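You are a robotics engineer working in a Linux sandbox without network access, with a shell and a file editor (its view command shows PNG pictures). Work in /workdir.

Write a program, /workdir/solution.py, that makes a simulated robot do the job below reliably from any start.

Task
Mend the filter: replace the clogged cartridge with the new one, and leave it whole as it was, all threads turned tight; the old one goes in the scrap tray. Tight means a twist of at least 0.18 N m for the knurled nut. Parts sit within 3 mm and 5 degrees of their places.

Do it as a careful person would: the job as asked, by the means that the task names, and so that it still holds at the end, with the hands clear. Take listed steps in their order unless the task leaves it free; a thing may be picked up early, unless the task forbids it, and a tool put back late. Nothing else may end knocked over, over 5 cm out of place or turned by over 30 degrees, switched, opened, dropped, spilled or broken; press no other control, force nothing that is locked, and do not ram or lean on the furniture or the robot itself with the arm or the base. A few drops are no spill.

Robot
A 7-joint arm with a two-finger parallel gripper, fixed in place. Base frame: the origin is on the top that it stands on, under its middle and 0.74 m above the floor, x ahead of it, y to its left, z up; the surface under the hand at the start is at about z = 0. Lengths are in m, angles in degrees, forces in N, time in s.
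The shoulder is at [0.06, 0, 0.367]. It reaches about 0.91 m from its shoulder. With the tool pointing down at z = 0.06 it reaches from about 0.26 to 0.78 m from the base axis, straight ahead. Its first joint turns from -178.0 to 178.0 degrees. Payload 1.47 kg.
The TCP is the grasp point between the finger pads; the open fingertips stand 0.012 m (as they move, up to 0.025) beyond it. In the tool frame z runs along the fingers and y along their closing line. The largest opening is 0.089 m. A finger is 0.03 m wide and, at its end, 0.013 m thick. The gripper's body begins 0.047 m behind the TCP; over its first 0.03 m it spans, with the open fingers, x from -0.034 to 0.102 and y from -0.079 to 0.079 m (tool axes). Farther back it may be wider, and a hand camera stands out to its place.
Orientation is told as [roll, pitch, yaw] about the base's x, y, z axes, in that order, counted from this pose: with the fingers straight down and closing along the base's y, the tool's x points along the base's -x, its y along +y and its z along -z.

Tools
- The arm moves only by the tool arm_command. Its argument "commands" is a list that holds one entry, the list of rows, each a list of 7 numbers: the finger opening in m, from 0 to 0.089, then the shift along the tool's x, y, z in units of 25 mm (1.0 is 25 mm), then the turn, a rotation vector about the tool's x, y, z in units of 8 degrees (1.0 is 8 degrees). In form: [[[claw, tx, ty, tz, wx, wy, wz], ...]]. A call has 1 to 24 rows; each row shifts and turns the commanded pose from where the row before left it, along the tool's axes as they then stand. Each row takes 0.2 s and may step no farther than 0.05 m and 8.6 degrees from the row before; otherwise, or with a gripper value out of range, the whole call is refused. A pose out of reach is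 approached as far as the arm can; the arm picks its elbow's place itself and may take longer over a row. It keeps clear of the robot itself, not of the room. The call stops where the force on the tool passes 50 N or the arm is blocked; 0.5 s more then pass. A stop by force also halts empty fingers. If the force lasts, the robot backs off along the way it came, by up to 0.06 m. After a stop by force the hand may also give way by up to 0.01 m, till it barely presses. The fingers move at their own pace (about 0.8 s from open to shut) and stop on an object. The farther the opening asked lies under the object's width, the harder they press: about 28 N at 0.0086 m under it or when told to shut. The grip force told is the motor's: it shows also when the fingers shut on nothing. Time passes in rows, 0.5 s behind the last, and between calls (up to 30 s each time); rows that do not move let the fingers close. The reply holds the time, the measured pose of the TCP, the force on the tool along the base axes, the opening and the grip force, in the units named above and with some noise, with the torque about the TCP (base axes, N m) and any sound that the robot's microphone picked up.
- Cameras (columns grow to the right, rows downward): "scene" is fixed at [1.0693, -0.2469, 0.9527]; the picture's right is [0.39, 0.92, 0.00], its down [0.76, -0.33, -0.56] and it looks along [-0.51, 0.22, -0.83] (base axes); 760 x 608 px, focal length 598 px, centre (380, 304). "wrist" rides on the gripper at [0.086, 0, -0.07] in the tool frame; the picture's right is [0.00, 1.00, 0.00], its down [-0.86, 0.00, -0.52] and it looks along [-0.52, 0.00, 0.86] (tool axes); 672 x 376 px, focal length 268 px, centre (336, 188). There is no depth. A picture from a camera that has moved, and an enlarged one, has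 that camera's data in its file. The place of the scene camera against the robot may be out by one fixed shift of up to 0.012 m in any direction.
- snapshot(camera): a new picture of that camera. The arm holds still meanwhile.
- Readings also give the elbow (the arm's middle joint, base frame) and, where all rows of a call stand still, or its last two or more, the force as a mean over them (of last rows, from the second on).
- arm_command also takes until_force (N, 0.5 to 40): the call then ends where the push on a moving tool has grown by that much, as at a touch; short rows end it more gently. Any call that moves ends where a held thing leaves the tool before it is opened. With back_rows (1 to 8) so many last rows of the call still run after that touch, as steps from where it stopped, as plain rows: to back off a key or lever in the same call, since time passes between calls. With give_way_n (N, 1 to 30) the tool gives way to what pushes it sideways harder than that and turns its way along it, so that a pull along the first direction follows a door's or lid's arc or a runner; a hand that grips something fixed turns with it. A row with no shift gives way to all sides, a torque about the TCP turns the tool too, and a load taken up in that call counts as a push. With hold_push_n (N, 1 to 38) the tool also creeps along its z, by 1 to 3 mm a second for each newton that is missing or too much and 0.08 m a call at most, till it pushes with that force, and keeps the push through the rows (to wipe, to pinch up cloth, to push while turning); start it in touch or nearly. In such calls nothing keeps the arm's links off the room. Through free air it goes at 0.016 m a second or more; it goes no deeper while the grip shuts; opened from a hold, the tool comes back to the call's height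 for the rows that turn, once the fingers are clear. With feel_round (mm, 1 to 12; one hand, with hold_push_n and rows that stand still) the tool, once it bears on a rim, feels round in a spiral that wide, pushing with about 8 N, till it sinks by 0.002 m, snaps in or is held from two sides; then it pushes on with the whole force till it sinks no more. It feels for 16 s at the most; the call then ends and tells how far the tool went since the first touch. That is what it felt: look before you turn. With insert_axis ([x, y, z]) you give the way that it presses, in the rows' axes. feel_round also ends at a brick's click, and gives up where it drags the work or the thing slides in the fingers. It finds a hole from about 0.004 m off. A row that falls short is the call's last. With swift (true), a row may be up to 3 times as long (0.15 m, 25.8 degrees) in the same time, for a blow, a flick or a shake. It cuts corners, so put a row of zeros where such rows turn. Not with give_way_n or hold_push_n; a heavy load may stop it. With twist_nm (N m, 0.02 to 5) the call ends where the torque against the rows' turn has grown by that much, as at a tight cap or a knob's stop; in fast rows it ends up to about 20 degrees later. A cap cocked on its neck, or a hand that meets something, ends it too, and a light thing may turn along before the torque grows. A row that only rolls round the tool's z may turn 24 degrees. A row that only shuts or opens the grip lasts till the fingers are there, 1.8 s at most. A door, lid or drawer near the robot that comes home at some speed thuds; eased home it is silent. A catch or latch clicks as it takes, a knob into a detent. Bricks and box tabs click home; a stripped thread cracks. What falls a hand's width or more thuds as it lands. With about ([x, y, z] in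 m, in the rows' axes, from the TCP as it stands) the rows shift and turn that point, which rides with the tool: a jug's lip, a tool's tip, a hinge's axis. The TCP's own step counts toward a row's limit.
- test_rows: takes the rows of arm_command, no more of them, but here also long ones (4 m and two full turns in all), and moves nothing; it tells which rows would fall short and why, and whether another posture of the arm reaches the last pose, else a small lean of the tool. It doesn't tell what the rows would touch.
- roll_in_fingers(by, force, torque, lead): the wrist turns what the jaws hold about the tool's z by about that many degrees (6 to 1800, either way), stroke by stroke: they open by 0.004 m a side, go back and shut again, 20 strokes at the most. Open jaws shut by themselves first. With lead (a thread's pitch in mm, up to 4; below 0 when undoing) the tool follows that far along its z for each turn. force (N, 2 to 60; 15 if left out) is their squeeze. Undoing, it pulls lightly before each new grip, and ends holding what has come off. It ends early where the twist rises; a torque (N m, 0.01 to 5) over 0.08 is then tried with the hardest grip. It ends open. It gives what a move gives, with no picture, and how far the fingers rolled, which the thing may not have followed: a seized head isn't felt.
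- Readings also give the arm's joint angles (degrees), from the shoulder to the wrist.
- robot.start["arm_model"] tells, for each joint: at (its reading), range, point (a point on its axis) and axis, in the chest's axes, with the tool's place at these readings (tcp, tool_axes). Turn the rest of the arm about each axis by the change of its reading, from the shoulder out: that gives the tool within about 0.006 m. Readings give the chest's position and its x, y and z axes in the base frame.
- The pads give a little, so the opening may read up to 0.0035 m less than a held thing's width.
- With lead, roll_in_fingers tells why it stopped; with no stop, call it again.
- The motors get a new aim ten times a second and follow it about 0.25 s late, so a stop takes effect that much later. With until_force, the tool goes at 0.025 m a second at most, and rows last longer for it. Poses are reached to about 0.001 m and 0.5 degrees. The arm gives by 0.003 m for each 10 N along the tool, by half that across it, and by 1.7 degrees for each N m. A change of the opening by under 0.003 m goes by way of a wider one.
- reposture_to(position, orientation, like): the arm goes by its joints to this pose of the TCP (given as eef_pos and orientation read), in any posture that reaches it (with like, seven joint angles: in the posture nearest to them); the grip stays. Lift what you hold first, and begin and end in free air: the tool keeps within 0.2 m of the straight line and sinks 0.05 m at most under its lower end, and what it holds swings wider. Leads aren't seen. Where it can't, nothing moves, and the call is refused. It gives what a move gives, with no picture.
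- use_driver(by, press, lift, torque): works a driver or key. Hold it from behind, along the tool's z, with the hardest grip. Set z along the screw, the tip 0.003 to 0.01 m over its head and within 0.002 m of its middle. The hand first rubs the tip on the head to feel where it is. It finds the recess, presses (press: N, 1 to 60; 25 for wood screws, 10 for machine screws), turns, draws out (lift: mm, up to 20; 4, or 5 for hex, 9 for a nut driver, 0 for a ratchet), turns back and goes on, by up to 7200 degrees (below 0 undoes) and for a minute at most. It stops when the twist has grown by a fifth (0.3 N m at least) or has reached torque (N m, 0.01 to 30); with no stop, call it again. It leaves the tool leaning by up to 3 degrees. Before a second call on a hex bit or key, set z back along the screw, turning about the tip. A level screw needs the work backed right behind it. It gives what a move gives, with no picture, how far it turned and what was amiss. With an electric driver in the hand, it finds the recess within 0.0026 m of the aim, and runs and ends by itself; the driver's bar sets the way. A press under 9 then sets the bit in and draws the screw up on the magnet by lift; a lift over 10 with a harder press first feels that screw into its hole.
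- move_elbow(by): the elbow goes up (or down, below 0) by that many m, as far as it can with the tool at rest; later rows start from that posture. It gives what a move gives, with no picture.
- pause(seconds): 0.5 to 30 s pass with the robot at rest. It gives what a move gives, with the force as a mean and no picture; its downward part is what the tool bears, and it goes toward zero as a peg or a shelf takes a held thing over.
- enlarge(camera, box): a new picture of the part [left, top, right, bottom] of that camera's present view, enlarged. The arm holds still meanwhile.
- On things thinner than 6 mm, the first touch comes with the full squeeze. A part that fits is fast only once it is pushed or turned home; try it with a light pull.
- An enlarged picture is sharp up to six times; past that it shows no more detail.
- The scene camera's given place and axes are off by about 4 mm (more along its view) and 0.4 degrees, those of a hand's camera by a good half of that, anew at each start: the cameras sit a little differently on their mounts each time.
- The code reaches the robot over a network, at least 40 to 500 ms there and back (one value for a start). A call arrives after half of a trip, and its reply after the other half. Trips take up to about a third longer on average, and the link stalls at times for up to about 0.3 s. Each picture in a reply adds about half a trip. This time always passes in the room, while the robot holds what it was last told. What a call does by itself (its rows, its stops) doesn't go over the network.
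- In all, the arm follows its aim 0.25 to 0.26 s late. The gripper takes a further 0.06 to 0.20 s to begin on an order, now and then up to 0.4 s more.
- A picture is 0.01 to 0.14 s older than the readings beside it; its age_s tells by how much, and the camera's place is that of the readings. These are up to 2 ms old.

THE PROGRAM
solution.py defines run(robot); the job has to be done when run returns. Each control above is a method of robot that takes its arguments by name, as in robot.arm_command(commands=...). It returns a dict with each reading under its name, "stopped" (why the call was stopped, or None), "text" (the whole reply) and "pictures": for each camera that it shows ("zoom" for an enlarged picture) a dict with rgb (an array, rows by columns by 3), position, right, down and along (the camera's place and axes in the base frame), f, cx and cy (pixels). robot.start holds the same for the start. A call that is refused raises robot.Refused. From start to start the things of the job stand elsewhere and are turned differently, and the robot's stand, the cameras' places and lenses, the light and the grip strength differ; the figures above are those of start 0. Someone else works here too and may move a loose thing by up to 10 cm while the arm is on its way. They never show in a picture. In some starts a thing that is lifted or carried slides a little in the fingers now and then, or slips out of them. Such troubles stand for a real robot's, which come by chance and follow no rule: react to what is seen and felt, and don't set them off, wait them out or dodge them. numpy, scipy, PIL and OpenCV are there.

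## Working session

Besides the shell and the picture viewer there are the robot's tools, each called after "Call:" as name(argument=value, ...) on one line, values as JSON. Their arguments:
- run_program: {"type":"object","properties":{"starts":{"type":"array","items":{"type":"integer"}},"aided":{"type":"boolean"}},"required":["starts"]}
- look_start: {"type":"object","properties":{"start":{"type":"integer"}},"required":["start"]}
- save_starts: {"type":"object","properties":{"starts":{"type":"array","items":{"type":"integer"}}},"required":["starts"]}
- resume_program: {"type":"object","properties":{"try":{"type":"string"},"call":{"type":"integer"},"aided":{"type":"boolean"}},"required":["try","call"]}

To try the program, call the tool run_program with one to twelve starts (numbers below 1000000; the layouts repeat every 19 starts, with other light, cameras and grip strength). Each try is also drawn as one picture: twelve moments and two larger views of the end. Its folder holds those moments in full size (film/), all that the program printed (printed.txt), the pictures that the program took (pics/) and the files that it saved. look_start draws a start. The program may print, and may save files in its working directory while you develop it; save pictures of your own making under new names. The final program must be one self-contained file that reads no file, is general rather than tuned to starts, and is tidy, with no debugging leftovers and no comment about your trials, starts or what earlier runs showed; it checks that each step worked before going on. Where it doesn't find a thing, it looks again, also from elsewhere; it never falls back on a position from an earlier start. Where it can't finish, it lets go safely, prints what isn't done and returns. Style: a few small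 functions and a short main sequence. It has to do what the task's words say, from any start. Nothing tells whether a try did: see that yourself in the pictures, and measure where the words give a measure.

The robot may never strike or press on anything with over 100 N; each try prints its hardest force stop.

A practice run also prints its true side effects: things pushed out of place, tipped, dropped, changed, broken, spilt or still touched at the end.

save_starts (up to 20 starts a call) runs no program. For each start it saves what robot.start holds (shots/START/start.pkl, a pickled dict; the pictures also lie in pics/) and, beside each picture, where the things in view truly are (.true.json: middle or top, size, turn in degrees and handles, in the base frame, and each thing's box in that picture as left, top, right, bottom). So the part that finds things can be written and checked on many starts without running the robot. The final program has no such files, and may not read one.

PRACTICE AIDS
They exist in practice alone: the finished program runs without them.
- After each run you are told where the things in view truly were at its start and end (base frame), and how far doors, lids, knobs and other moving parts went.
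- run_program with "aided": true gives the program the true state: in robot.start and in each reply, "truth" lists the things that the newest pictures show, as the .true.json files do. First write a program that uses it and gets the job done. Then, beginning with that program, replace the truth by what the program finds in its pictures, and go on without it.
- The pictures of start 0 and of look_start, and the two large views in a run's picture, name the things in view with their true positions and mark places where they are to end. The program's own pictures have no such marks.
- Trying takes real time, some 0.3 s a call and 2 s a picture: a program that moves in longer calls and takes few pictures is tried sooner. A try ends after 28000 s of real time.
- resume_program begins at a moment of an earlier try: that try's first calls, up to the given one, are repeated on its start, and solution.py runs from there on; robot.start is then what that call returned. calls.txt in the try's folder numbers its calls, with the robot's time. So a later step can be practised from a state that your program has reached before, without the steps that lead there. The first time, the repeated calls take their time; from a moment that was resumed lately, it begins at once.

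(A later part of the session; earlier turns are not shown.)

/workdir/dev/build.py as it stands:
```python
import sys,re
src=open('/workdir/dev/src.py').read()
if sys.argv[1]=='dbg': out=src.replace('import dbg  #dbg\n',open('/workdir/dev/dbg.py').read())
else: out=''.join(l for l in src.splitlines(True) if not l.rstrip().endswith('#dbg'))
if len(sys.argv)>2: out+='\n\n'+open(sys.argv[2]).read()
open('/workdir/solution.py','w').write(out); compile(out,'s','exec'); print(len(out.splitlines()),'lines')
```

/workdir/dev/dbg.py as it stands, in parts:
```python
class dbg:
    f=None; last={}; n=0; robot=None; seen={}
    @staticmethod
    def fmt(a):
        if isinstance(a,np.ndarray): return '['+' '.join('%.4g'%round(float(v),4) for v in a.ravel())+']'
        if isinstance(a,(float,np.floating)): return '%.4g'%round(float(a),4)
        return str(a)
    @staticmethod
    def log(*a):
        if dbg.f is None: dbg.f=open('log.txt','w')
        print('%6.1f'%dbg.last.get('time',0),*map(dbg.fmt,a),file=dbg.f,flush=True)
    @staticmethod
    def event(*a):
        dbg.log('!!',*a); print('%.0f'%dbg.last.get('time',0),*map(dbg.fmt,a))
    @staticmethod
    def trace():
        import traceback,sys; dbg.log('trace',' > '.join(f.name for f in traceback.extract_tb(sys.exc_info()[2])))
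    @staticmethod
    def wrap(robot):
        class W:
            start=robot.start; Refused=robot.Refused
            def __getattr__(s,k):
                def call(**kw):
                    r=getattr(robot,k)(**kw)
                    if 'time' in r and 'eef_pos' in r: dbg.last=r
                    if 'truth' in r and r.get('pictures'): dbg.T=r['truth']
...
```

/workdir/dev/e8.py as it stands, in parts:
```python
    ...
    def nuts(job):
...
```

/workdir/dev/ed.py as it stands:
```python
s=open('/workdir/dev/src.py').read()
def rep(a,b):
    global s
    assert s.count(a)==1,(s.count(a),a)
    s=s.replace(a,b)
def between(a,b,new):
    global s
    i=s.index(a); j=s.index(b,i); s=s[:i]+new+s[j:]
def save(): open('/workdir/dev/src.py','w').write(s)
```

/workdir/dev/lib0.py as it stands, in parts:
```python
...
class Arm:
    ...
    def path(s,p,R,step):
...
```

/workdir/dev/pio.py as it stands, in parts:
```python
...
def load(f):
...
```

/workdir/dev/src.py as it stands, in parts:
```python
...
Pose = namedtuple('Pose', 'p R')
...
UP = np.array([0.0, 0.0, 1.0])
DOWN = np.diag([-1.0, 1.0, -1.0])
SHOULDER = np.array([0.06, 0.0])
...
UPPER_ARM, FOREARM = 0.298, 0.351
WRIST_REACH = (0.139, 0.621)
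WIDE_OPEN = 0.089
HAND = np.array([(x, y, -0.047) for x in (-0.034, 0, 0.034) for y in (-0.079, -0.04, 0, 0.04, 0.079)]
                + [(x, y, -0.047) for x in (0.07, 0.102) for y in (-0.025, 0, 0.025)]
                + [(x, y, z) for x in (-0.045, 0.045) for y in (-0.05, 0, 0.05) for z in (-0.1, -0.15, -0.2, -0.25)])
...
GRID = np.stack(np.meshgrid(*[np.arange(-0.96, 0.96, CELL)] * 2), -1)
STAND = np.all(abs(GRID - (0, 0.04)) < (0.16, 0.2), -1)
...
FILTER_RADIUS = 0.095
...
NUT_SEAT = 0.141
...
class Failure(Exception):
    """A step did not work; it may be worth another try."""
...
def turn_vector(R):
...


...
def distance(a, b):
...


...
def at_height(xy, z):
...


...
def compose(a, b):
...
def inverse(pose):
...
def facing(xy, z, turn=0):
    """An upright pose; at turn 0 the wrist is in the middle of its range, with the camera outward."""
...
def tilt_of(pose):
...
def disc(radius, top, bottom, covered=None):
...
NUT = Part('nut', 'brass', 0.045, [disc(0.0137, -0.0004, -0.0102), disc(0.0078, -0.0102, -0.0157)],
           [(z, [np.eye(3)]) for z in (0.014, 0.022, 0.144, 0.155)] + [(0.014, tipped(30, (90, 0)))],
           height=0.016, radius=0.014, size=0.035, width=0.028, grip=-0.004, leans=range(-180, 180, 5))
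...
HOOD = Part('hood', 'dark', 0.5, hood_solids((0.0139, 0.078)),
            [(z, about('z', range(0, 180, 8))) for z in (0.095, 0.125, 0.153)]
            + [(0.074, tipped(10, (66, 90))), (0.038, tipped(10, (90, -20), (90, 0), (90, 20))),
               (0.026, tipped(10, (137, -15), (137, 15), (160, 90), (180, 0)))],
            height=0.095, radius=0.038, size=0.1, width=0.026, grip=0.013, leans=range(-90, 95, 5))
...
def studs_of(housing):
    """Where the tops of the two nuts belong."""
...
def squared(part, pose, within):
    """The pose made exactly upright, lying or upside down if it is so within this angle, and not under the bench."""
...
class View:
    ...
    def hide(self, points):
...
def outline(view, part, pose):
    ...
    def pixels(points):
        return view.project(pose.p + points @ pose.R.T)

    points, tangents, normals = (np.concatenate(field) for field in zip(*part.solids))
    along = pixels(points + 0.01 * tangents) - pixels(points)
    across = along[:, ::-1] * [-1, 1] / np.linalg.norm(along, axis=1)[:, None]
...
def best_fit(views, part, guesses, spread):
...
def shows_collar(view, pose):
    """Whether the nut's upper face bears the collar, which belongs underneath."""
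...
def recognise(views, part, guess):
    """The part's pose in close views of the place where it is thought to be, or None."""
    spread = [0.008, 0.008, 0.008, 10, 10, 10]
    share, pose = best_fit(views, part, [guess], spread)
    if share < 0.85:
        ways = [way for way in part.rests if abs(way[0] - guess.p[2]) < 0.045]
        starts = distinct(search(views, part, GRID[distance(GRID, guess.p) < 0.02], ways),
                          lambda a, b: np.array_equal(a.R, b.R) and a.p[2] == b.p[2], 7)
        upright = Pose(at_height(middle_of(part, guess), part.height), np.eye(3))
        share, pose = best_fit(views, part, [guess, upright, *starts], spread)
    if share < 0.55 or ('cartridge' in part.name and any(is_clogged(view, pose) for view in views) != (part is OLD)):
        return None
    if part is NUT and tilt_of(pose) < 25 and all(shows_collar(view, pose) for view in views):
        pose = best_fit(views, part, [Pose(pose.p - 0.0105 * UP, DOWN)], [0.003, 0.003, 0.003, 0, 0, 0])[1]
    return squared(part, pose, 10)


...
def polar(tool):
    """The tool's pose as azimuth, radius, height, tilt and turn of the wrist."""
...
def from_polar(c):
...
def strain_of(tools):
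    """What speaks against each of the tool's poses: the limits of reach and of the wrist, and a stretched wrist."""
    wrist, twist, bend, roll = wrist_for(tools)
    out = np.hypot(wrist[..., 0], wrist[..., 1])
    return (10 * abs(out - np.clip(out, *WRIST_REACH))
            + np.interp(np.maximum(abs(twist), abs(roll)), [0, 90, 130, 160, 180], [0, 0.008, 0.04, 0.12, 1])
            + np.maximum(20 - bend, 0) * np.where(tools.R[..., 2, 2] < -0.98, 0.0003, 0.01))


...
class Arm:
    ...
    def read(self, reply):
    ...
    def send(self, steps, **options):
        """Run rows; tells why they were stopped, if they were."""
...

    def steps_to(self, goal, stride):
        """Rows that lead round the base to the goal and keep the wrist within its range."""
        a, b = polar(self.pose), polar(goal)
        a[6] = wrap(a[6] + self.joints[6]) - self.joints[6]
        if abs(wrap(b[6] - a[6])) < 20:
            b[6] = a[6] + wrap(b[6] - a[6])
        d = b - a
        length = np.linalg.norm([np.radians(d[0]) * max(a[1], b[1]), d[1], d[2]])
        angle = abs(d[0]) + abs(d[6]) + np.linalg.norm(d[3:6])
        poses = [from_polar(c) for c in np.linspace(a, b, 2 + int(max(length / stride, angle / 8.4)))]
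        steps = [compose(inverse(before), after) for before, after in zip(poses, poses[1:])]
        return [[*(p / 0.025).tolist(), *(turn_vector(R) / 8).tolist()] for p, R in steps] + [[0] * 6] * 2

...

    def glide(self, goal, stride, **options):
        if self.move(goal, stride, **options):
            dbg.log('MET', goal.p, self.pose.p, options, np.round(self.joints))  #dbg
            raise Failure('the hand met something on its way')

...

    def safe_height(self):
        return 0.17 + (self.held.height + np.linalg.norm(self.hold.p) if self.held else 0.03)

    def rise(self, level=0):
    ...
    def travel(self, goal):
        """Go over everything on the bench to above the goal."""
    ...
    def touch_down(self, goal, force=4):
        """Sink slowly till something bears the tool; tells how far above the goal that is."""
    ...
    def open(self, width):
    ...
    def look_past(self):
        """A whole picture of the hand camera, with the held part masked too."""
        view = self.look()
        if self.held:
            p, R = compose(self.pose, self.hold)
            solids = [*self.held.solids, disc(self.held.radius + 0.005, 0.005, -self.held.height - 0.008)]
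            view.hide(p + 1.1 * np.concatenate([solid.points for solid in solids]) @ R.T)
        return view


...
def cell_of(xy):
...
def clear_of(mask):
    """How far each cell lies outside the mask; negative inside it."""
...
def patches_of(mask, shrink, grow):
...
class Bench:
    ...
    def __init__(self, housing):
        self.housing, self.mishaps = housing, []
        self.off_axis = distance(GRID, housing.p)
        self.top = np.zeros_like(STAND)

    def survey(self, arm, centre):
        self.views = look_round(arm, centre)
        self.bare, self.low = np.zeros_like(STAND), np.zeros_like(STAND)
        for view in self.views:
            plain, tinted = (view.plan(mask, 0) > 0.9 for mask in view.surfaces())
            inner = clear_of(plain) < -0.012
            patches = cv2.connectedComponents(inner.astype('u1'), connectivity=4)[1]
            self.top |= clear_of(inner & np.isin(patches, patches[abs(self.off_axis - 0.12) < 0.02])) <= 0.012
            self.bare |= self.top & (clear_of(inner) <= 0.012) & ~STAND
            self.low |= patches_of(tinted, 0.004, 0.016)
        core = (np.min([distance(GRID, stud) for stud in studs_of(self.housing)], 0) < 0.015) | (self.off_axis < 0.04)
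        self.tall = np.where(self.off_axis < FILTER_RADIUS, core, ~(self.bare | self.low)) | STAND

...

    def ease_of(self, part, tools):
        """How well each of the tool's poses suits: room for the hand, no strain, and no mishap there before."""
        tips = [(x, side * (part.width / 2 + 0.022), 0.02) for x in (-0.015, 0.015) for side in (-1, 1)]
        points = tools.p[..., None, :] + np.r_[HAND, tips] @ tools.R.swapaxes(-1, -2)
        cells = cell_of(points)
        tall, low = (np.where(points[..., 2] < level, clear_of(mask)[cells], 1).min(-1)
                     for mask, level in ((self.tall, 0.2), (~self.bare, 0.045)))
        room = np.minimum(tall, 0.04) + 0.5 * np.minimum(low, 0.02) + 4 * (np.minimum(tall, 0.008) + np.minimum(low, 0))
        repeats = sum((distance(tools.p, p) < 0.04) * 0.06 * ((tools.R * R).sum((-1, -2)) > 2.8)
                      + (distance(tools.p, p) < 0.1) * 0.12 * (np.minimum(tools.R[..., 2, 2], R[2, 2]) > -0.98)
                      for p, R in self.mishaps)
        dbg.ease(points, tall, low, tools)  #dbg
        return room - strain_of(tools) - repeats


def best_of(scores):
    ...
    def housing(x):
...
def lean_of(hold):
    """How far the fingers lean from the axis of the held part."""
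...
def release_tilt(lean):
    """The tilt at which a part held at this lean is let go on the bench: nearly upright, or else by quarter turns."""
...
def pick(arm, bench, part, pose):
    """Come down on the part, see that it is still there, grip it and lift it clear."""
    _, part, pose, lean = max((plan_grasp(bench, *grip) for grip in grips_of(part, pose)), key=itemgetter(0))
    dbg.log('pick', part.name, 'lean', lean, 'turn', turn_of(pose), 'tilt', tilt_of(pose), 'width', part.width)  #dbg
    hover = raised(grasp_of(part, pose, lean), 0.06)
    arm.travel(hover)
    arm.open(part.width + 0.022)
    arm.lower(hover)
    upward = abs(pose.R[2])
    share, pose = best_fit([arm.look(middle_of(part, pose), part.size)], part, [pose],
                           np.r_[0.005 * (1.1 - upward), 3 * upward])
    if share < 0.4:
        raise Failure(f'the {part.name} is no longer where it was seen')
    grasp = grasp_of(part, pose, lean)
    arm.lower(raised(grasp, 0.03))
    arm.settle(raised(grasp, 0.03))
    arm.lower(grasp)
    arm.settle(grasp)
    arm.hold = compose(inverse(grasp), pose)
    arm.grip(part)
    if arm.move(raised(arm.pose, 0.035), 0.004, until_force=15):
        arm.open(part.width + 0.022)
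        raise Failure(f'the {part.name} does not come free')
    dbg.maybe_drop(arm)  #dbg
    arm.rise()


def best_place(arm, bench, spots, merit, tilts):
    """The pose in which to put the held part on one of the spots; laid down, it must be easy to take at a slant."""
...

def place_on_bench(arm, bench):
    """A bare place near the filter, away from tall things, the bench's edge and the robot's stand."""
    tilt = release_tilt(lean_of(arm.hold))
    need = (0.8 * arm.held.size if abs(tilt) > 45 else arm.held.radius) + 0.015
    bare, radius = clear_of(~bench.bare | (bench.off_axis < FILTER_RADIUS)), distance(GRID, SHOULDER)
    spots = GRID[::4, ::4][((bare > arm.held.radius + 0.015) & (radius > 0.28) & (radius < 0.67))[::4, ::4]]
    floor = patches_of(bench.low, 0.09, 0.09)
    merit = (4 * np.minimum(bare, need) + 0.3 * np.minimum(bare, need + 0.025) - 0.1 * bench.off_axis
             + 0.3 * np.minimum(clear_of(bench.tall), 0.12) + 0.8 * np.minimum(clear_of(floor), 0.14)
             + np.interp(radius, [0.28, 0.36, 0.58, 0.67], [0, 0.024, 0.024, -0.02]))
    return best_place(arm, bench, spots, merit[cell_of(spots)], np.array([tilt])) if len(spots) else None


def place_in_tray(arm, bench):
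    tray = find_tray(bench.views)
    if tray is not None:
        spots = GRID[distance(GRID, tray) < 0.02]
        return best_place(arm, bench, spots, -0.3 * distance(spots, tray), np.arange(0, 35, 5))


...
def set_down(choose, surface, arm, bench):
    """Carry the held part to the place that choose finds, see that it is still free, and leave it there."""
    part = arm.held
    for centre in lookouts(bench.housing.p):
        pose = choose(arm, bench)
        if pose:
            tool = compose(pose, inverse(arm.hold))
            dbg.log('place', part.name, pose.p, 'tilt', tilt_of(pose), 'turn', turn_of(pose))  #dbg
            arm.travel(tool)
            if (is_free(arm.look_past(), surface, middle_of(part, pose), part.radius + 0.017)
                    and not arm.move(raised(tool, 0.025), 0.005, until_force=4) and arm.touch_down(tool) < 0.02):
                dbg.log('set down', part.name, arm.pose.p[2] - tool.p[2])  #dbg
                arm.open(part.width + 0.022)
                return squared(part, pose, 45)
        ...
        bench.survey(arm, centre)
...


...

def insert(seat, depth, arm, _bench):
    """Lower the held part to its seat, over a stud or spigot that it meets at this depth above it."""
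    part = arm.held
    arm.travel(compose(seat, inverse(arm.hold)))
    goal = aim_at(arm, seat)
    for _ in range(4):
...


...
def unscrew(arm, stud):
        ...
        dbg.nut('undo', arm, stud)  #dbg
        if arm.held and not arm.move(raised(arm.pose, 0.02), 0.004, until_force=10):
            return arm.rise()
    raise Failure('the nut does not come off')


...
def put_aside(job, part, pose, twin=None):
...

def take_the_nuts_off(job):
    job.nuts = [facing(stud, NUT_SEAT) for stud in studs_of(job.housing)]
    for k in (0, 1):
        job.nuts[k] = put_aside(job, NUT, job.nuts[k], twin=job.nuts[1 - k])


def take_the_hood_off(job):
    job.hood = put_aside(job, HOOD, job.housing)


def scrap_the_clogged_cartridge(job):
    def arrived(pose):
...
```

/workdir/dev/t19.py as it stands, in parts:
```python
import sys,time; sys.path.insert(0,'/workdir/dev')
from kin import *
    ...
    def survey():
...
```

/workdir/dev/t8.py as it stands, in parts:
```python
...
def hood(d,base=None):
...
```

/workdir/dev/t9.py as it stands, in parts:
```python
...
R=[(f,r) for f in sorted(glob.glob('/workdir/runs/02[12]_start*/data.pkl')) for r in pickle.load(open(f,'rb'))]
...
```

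View /tmp/o.png

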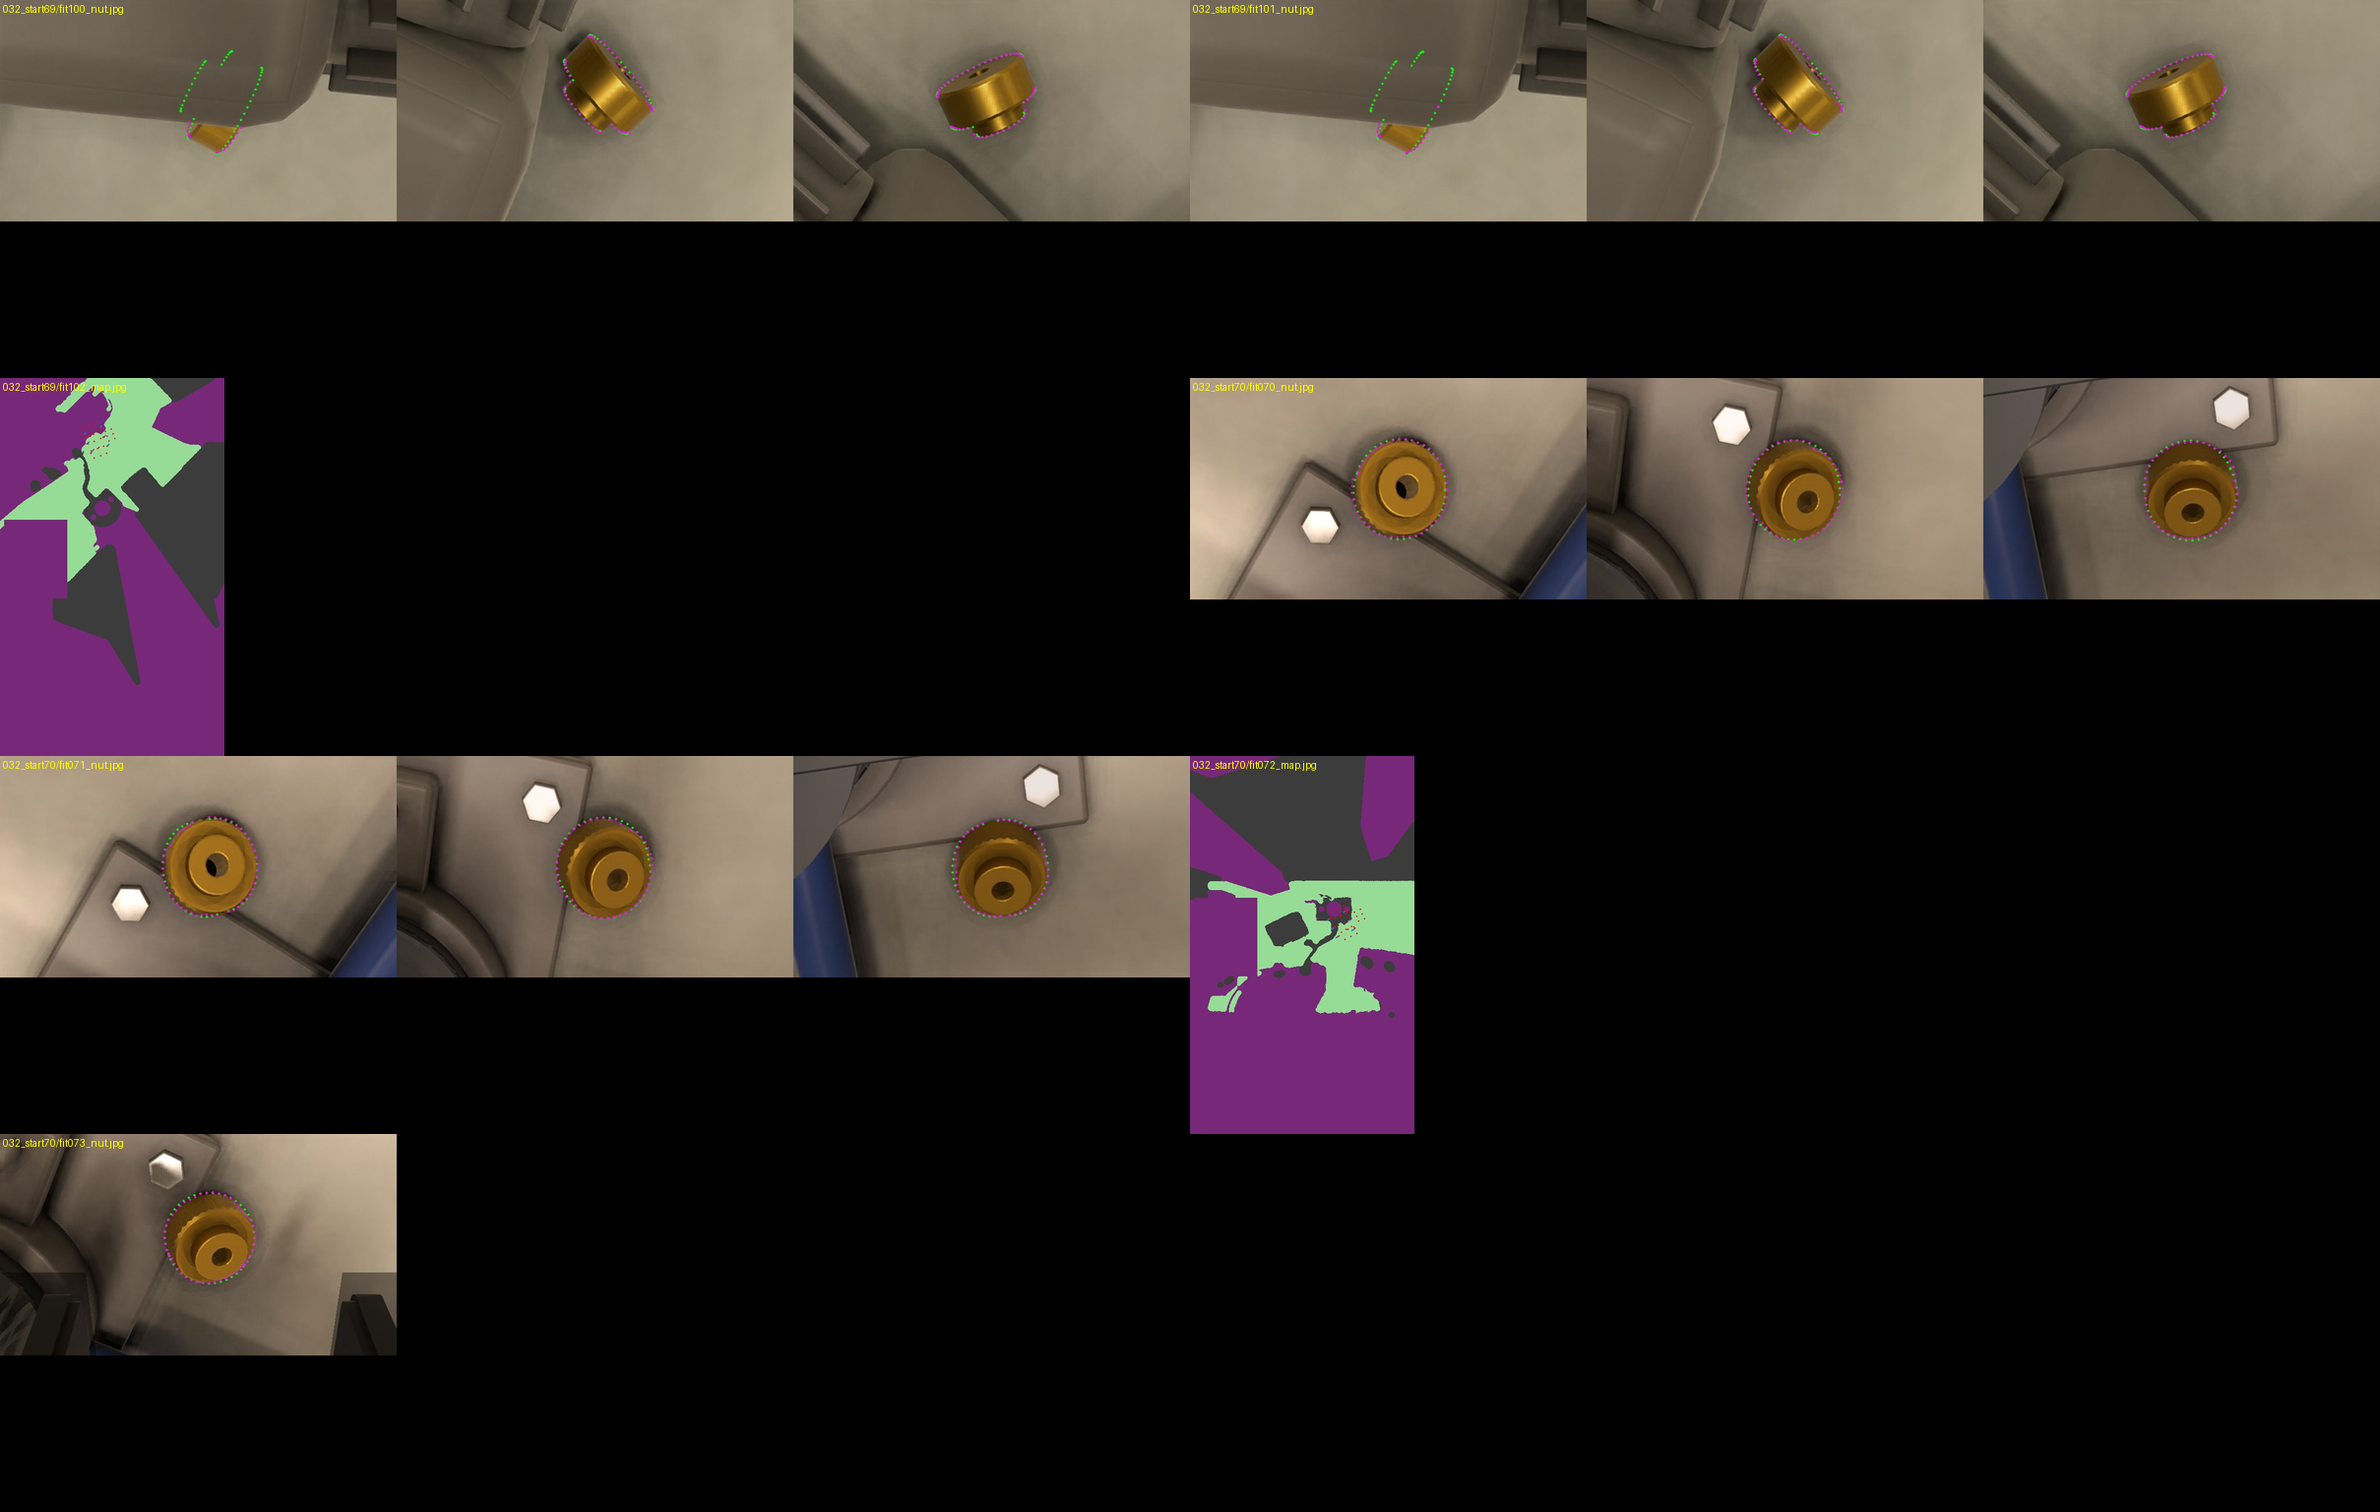

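```bash
cd /workdir && cat > /tmp/e.py <<'E'
import sys; sys.path.insert(0,'/workdir/dev')
from ed import *
between("    def steps_to(self","    def glide(",'''    def way_to(self, goal, stride):
        """Poses that lead round the base to the goal and keep the wrist within its range."""
        a, b = polar(self.pose), polar(goal)
        a[6] = wrap(a[6] + self.joints[6]) - self.joints[6]
        if abs(wrap(b[6] - a[6])) < 20:
            b[6] = a[6] + wrap(b[6] - a[6])
        d = b - a
        length = np.linalg.norm([np.radians(d[0]) * max(a[1], b[1]), d[1], d[2]])
        angle = abs(d[0]) + abs(d[6]) + np.linalg.norm(d[3:6])
        return [from_polar(c) for c in np.linspace(a, b, 2 + int(max(length / stride, angle / 8.4)))]

    def follow(self, way, **options):
        """Go along the poses, the first of which is the present one; tells whether something stopped the tool."""
        steps = [compose(inverse(before), after) for before, after in zip(way, way[1:])]
        rows = [[*(p / 0.025).tolist(), *(turn_vector(R) / 8).tolist()] for p, R in steps] + [[0] * 6] * 2
        return any(self.send(rows[i:i + 24], **options) for i in range(0, len(rows), 24))

    def move(self, goal, stride, **options):
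        """Go to the goal; tells whether something stopped the tool on the way."""
        for _ in range(3):
            if self.follow(self.way_to(goal, stride), **options):
                return True
            if np.linalg.norm(self.pose.p - goal.p) < 0.005:
                return False
            dbg.log('short', goal.p, self.pose.p, np.round(self.joints))  #dbg
        raise Failure('the arm does not get to its goal')

''')
rep('''    def safe_height(self):''','''    def load(self):
        """Points round the held part, in the tool's axes."""
        solids = [*self.held.solids, disc(self.held.radius + 0.005, 0.005, -self.held.height - 0.008)]
        return self.hold.p + 1.1 * np.concatenate([solid.points for solid in solids]) @ self.hold.R.T

    def safe_height(self):''')
between("            p, R = compose(self.pose, self.hold)\n            solids","        return view\n\n\n# ---",'''            view.hide(self.pose.p + self.load() @ self.pose.R.T)
''')
rep('''    return (10 * abs(out - np.clip(out, *WRIST_REACH))
''','''    return (10 * np.maximum(WRIST_REACH[0] - out, 0) + 10 * np.maximum(np.hypot(out, wrist[..., 2]) - WRIST_REACH[1], 0)
''')
rep("WRIST_REACH = (0.139, 0.621)","WRIST_REACH = (0.139, 0.624)")
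rep("        self.top = np.zeros_like(STAND)\n","        self.top, self.reserved = np.zeros_like(STAND), False\n")
rep("            inner = clear_of(plain) < -0.012\n","            inner = (clear_of(plain) < -0.012) & (distance(GRID, view.p) < 0.55)\n")
rep('''    def ease_of(self, part, tools):''','''    def heights(self):
        """How high something may stand in or near each cell."""
        return np.select([clear_of(self.tall) < 0.02, clear_of(~self.bare) < 0.015], [0.15, 0.07], 0)

    def merits(self, part, spare=0):
        """How well each cell suits for the part: bare, near the filter, and far from tall things and the edge."""
        bare = clear_of(~self.bare | (self.off_axis < FILTER_RADIUS)) - part.radius - 0.015
        floor, out = patches_of(self.low, 0.09, 0.09), distance(GRID, SHOULDER)
        merit = (4 * np.minimum(bare, spare) + 0.3 * np.minimum(bare, spare + 0.025) - 0.1 * self.off_axis
                 + 0.3 * np.minimum(clear_of(self.tall), 0.12) + 0.8 * np.minimum(clear_of(floor), 0.14)
                 + np.interp(out, [0.28, 0.36, 0.58, 0.67], [0, 0.024, 0.024, -0.02]) - 0.2 * self.reserved)
        return np.where((bare > 0) & (out > 0.28) & (out < 0.67) & (self.off_axis < 0.4), merit, -np.inf)

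    def ease_of(self, part, tools):''')
between("def place_on_bench(","def place_in_tray",'''def place_on_bench(arm, bench):
    part, tilt = arm.held, release_tilt(lean_of(arm.hold))
    merit = bench.merits(part, (0.8 * part.size - part.radius) * (abs(tilt) > 45)) - 0.15 * distance(GRID, arm.pose.p)
    spots = GRID[::4, ::4][np.isfinite(merit[::4, ::4])]
    return best_place(arm, bench, spots, merit[cell_of(spots)], np.array([tilt])) if len(spots) else None


''')
rep('''    dbg.maybe_drop(arm)  #dbg
    arm.rise()

''','''

def carry(arm, bench, goal):
    """Take the held part to above the goal, no higher than what stands on the way asks."""
    way, body = arm.way_to(goal, 0.011), np.r_[HAND, arm.load()]
    points = np.array([p + body @ R.T for p, R in way])
    needed = np.array([p[2] for p, _ in way]) + (bench.heights()[cell_of(points)] + 0.01 - points[..., 2]).max(1)
    needed[[0, -1]] = np.maximum(needed[[0, -1]], [arm.pose.p[2], goal.p[2] + 0.05])
    rows = np.arange(len(way))
    levels = (needed - 0.01 * abs(rows - rows[:, None])).max(1)
    levels = np.minimum(np.maximum.accumulate(levels), np.maximum.accumulate(levels[::-1])[::-1])
    way = [Pose(at_height(p, level), R) for (p, R), level in zip(way, levels)]
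    dbg.log('carry', arm.held.name, len(way), '%.2f m' % distance(way[0].p, goal.p), levels[np.linspace(0, len(way) - 1, 7).astype(int)] - goal.p[2] * 0)  #dbg
    dbg.maybe_drop(arm, way)  #dbg
    if arm.follow(arm.way_to(way[0], 0.015) + way[1:]):
        dbg.log('MET carrying', arm.pose.p, np.round(arm.joints))  #dbg
        raise Failure('the hand met something on its way')

''')
rep('''            arm.travel(tool)
            if (is_free''','''            carry(arm, bench, tool)
            if (is_free''')
rep("and arm.touch_down(tool) < 0.02):","and arm.touch_down(tool) < 0.014):")
rep("    arm.travel(compose(seat, inverse(arm.hold)))\n","    carry(arm, bench, compose(seat, inverse(arm.hold)))\n")
rep("def insert(seat, depth, arm, _bench):","def insert(seat, depth, arm, bench):")
rep('''until_force=10):
            return arm.rise()
''','''until_force=10):
            return
''')
between("def take_the_nuts_off(job):","def take_the_hood_off",'''def take_the_nuts_off(job):
    """Unscrew the nuts and lay them on the bench, keeping the best place there free for the hood."""
    job.bench.survey(job.arm, job.housing.p)
    job.bench.reserved = distance(GRID, GRID[best_of(job.bench.merits(HOOD))]) < 0.085
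    job.nuts = [facing(stud, NUT_SEAT) for stud in studs_of(job.housing)]
    for k in (0, 1):
        job.nuts[k] = put_aside(job, NUT, job.nuts[k], twin=job.nuts[1 - k])
    job.bench.reserved = False


''')
between("    if part is NUT and tilt_of(pose) < 25","    return squared(part, pose, 10)",'''    if part is NUT and tilt_of(pose) < 50 and sum(shows_collar(view, pose) for view in views) >= 2:
        flipped = compose(pose, Pose(-0.0105 * UP, DOWN))
        pose = best_fit(views, part, [flipped], [0.003, 0.003, 0.003, 3, 3, 0])[1]
''')
save()
d=open('/workdir/dev/dbg.py').read()
i=d.index("    @staticmethod\n    def maybe_drop(")
d=d[:i]+'''    @staticmethod
    def maybe_drop(arm,way):
        name=arm.held.name.split()[0]
        if dbg.rng is None: dbg.rng=np.random.default_rng(int(dbg.robot.start['pictures']['scene' if 'scene' in dbg.robot.start['pictures'] else 'wrist']['rgb'].sum()))
        rng=dbg.rng; pr,most=dbg.DROP.get(name,(0,0))
        if dbg.drops.get(name,0)>=most or rng.random()>pr: return
        dbg.drops[name]=dbg.drops.get(name,0)+1
        way=arm.way_to(way[0],.015)+way[1:]; k=rng.integers(2,len(way)+1); W=arm.held.width; z=compose(way[k-1],arm.hold).p
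        arm.follow(way[:k]); dbg.event('DROP',name,z,k,len(way))
        a=rng.random()*6.28; d=np.array([np.cos(a),np.sin(a),0])*.03*.2; r=[*(d@arm.pose.R/.025).tolist(),*(rng.normal(size=2)*.15).tolist(),0]
        arm.read(dbg.robot.arm_command(commands=[[[0 if i<1 else W+.001,*r] for i in range(3)]+[[W+.001]+[0]*6]*3])); arm.held=None; arm.open(W+.02)
        dbg.robot.pause(seconds=2)
        T=dbg.robot.snapshot(camera='scene').get('truth',[])+dbg.robot.snapshot(camera='wrist').get('truth',[])
        dbg.log('DROPPED',set((t['name'][:3],tuple(t['centre']),t['tilt']) for t in T if name in t['name']))
        raise Failure('test drop')
'''
open('/workdir/dev/dbg.py','w').write(d)
E
python3 /tmp/e.py; python3 dev/build.py dbg; grep -h collar runs/032_start*/log.txt | awk '{print $3}' | sort -n | python3 -c "
import sys,numpy as np
a=np.array([float(x) for x in sys.stdin]); print(np.histogram(a[np.isfinite(a)],[0,.1,.15,.2,.25,.3,.35,.4,.5,.7,1,5]))"; python3 dev/t19.py 2 7
```

```text
1236 lines
(array([71, 17,  2,  0,  0,  0,  0,  2,  9,  7,  0]), array([0.  , 0.1 , 0.15, 0.2 , 0.25, 0.3 , 0.35, 0.4 , 0.5 , 0.7 , 1.  ,
       5.  ]))Traceback (most recent call last):
  File "/workdir/dev/t19.py", line 37, in <module>
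    q=place_on_bench(arm,b); tool=compose(q,inverse(arm.hold)); out.append('put %d e%.2f %s'%(tilt_of(q),b.ease_of(g,tool),check(tool)))
  File "/workdir/dev/src.py", line 878, in place_on_bench
    merit = bench.merits(part, (0.8 * part.size - part.radius) * (abs(tilt) > 45)) - 0.15 * distance(GRID, arm.pose.p)
                                                                                                           ^^^^^^^^
AttributeError: 'types.SimpleNamespace' object has no attribute 'pose'
```

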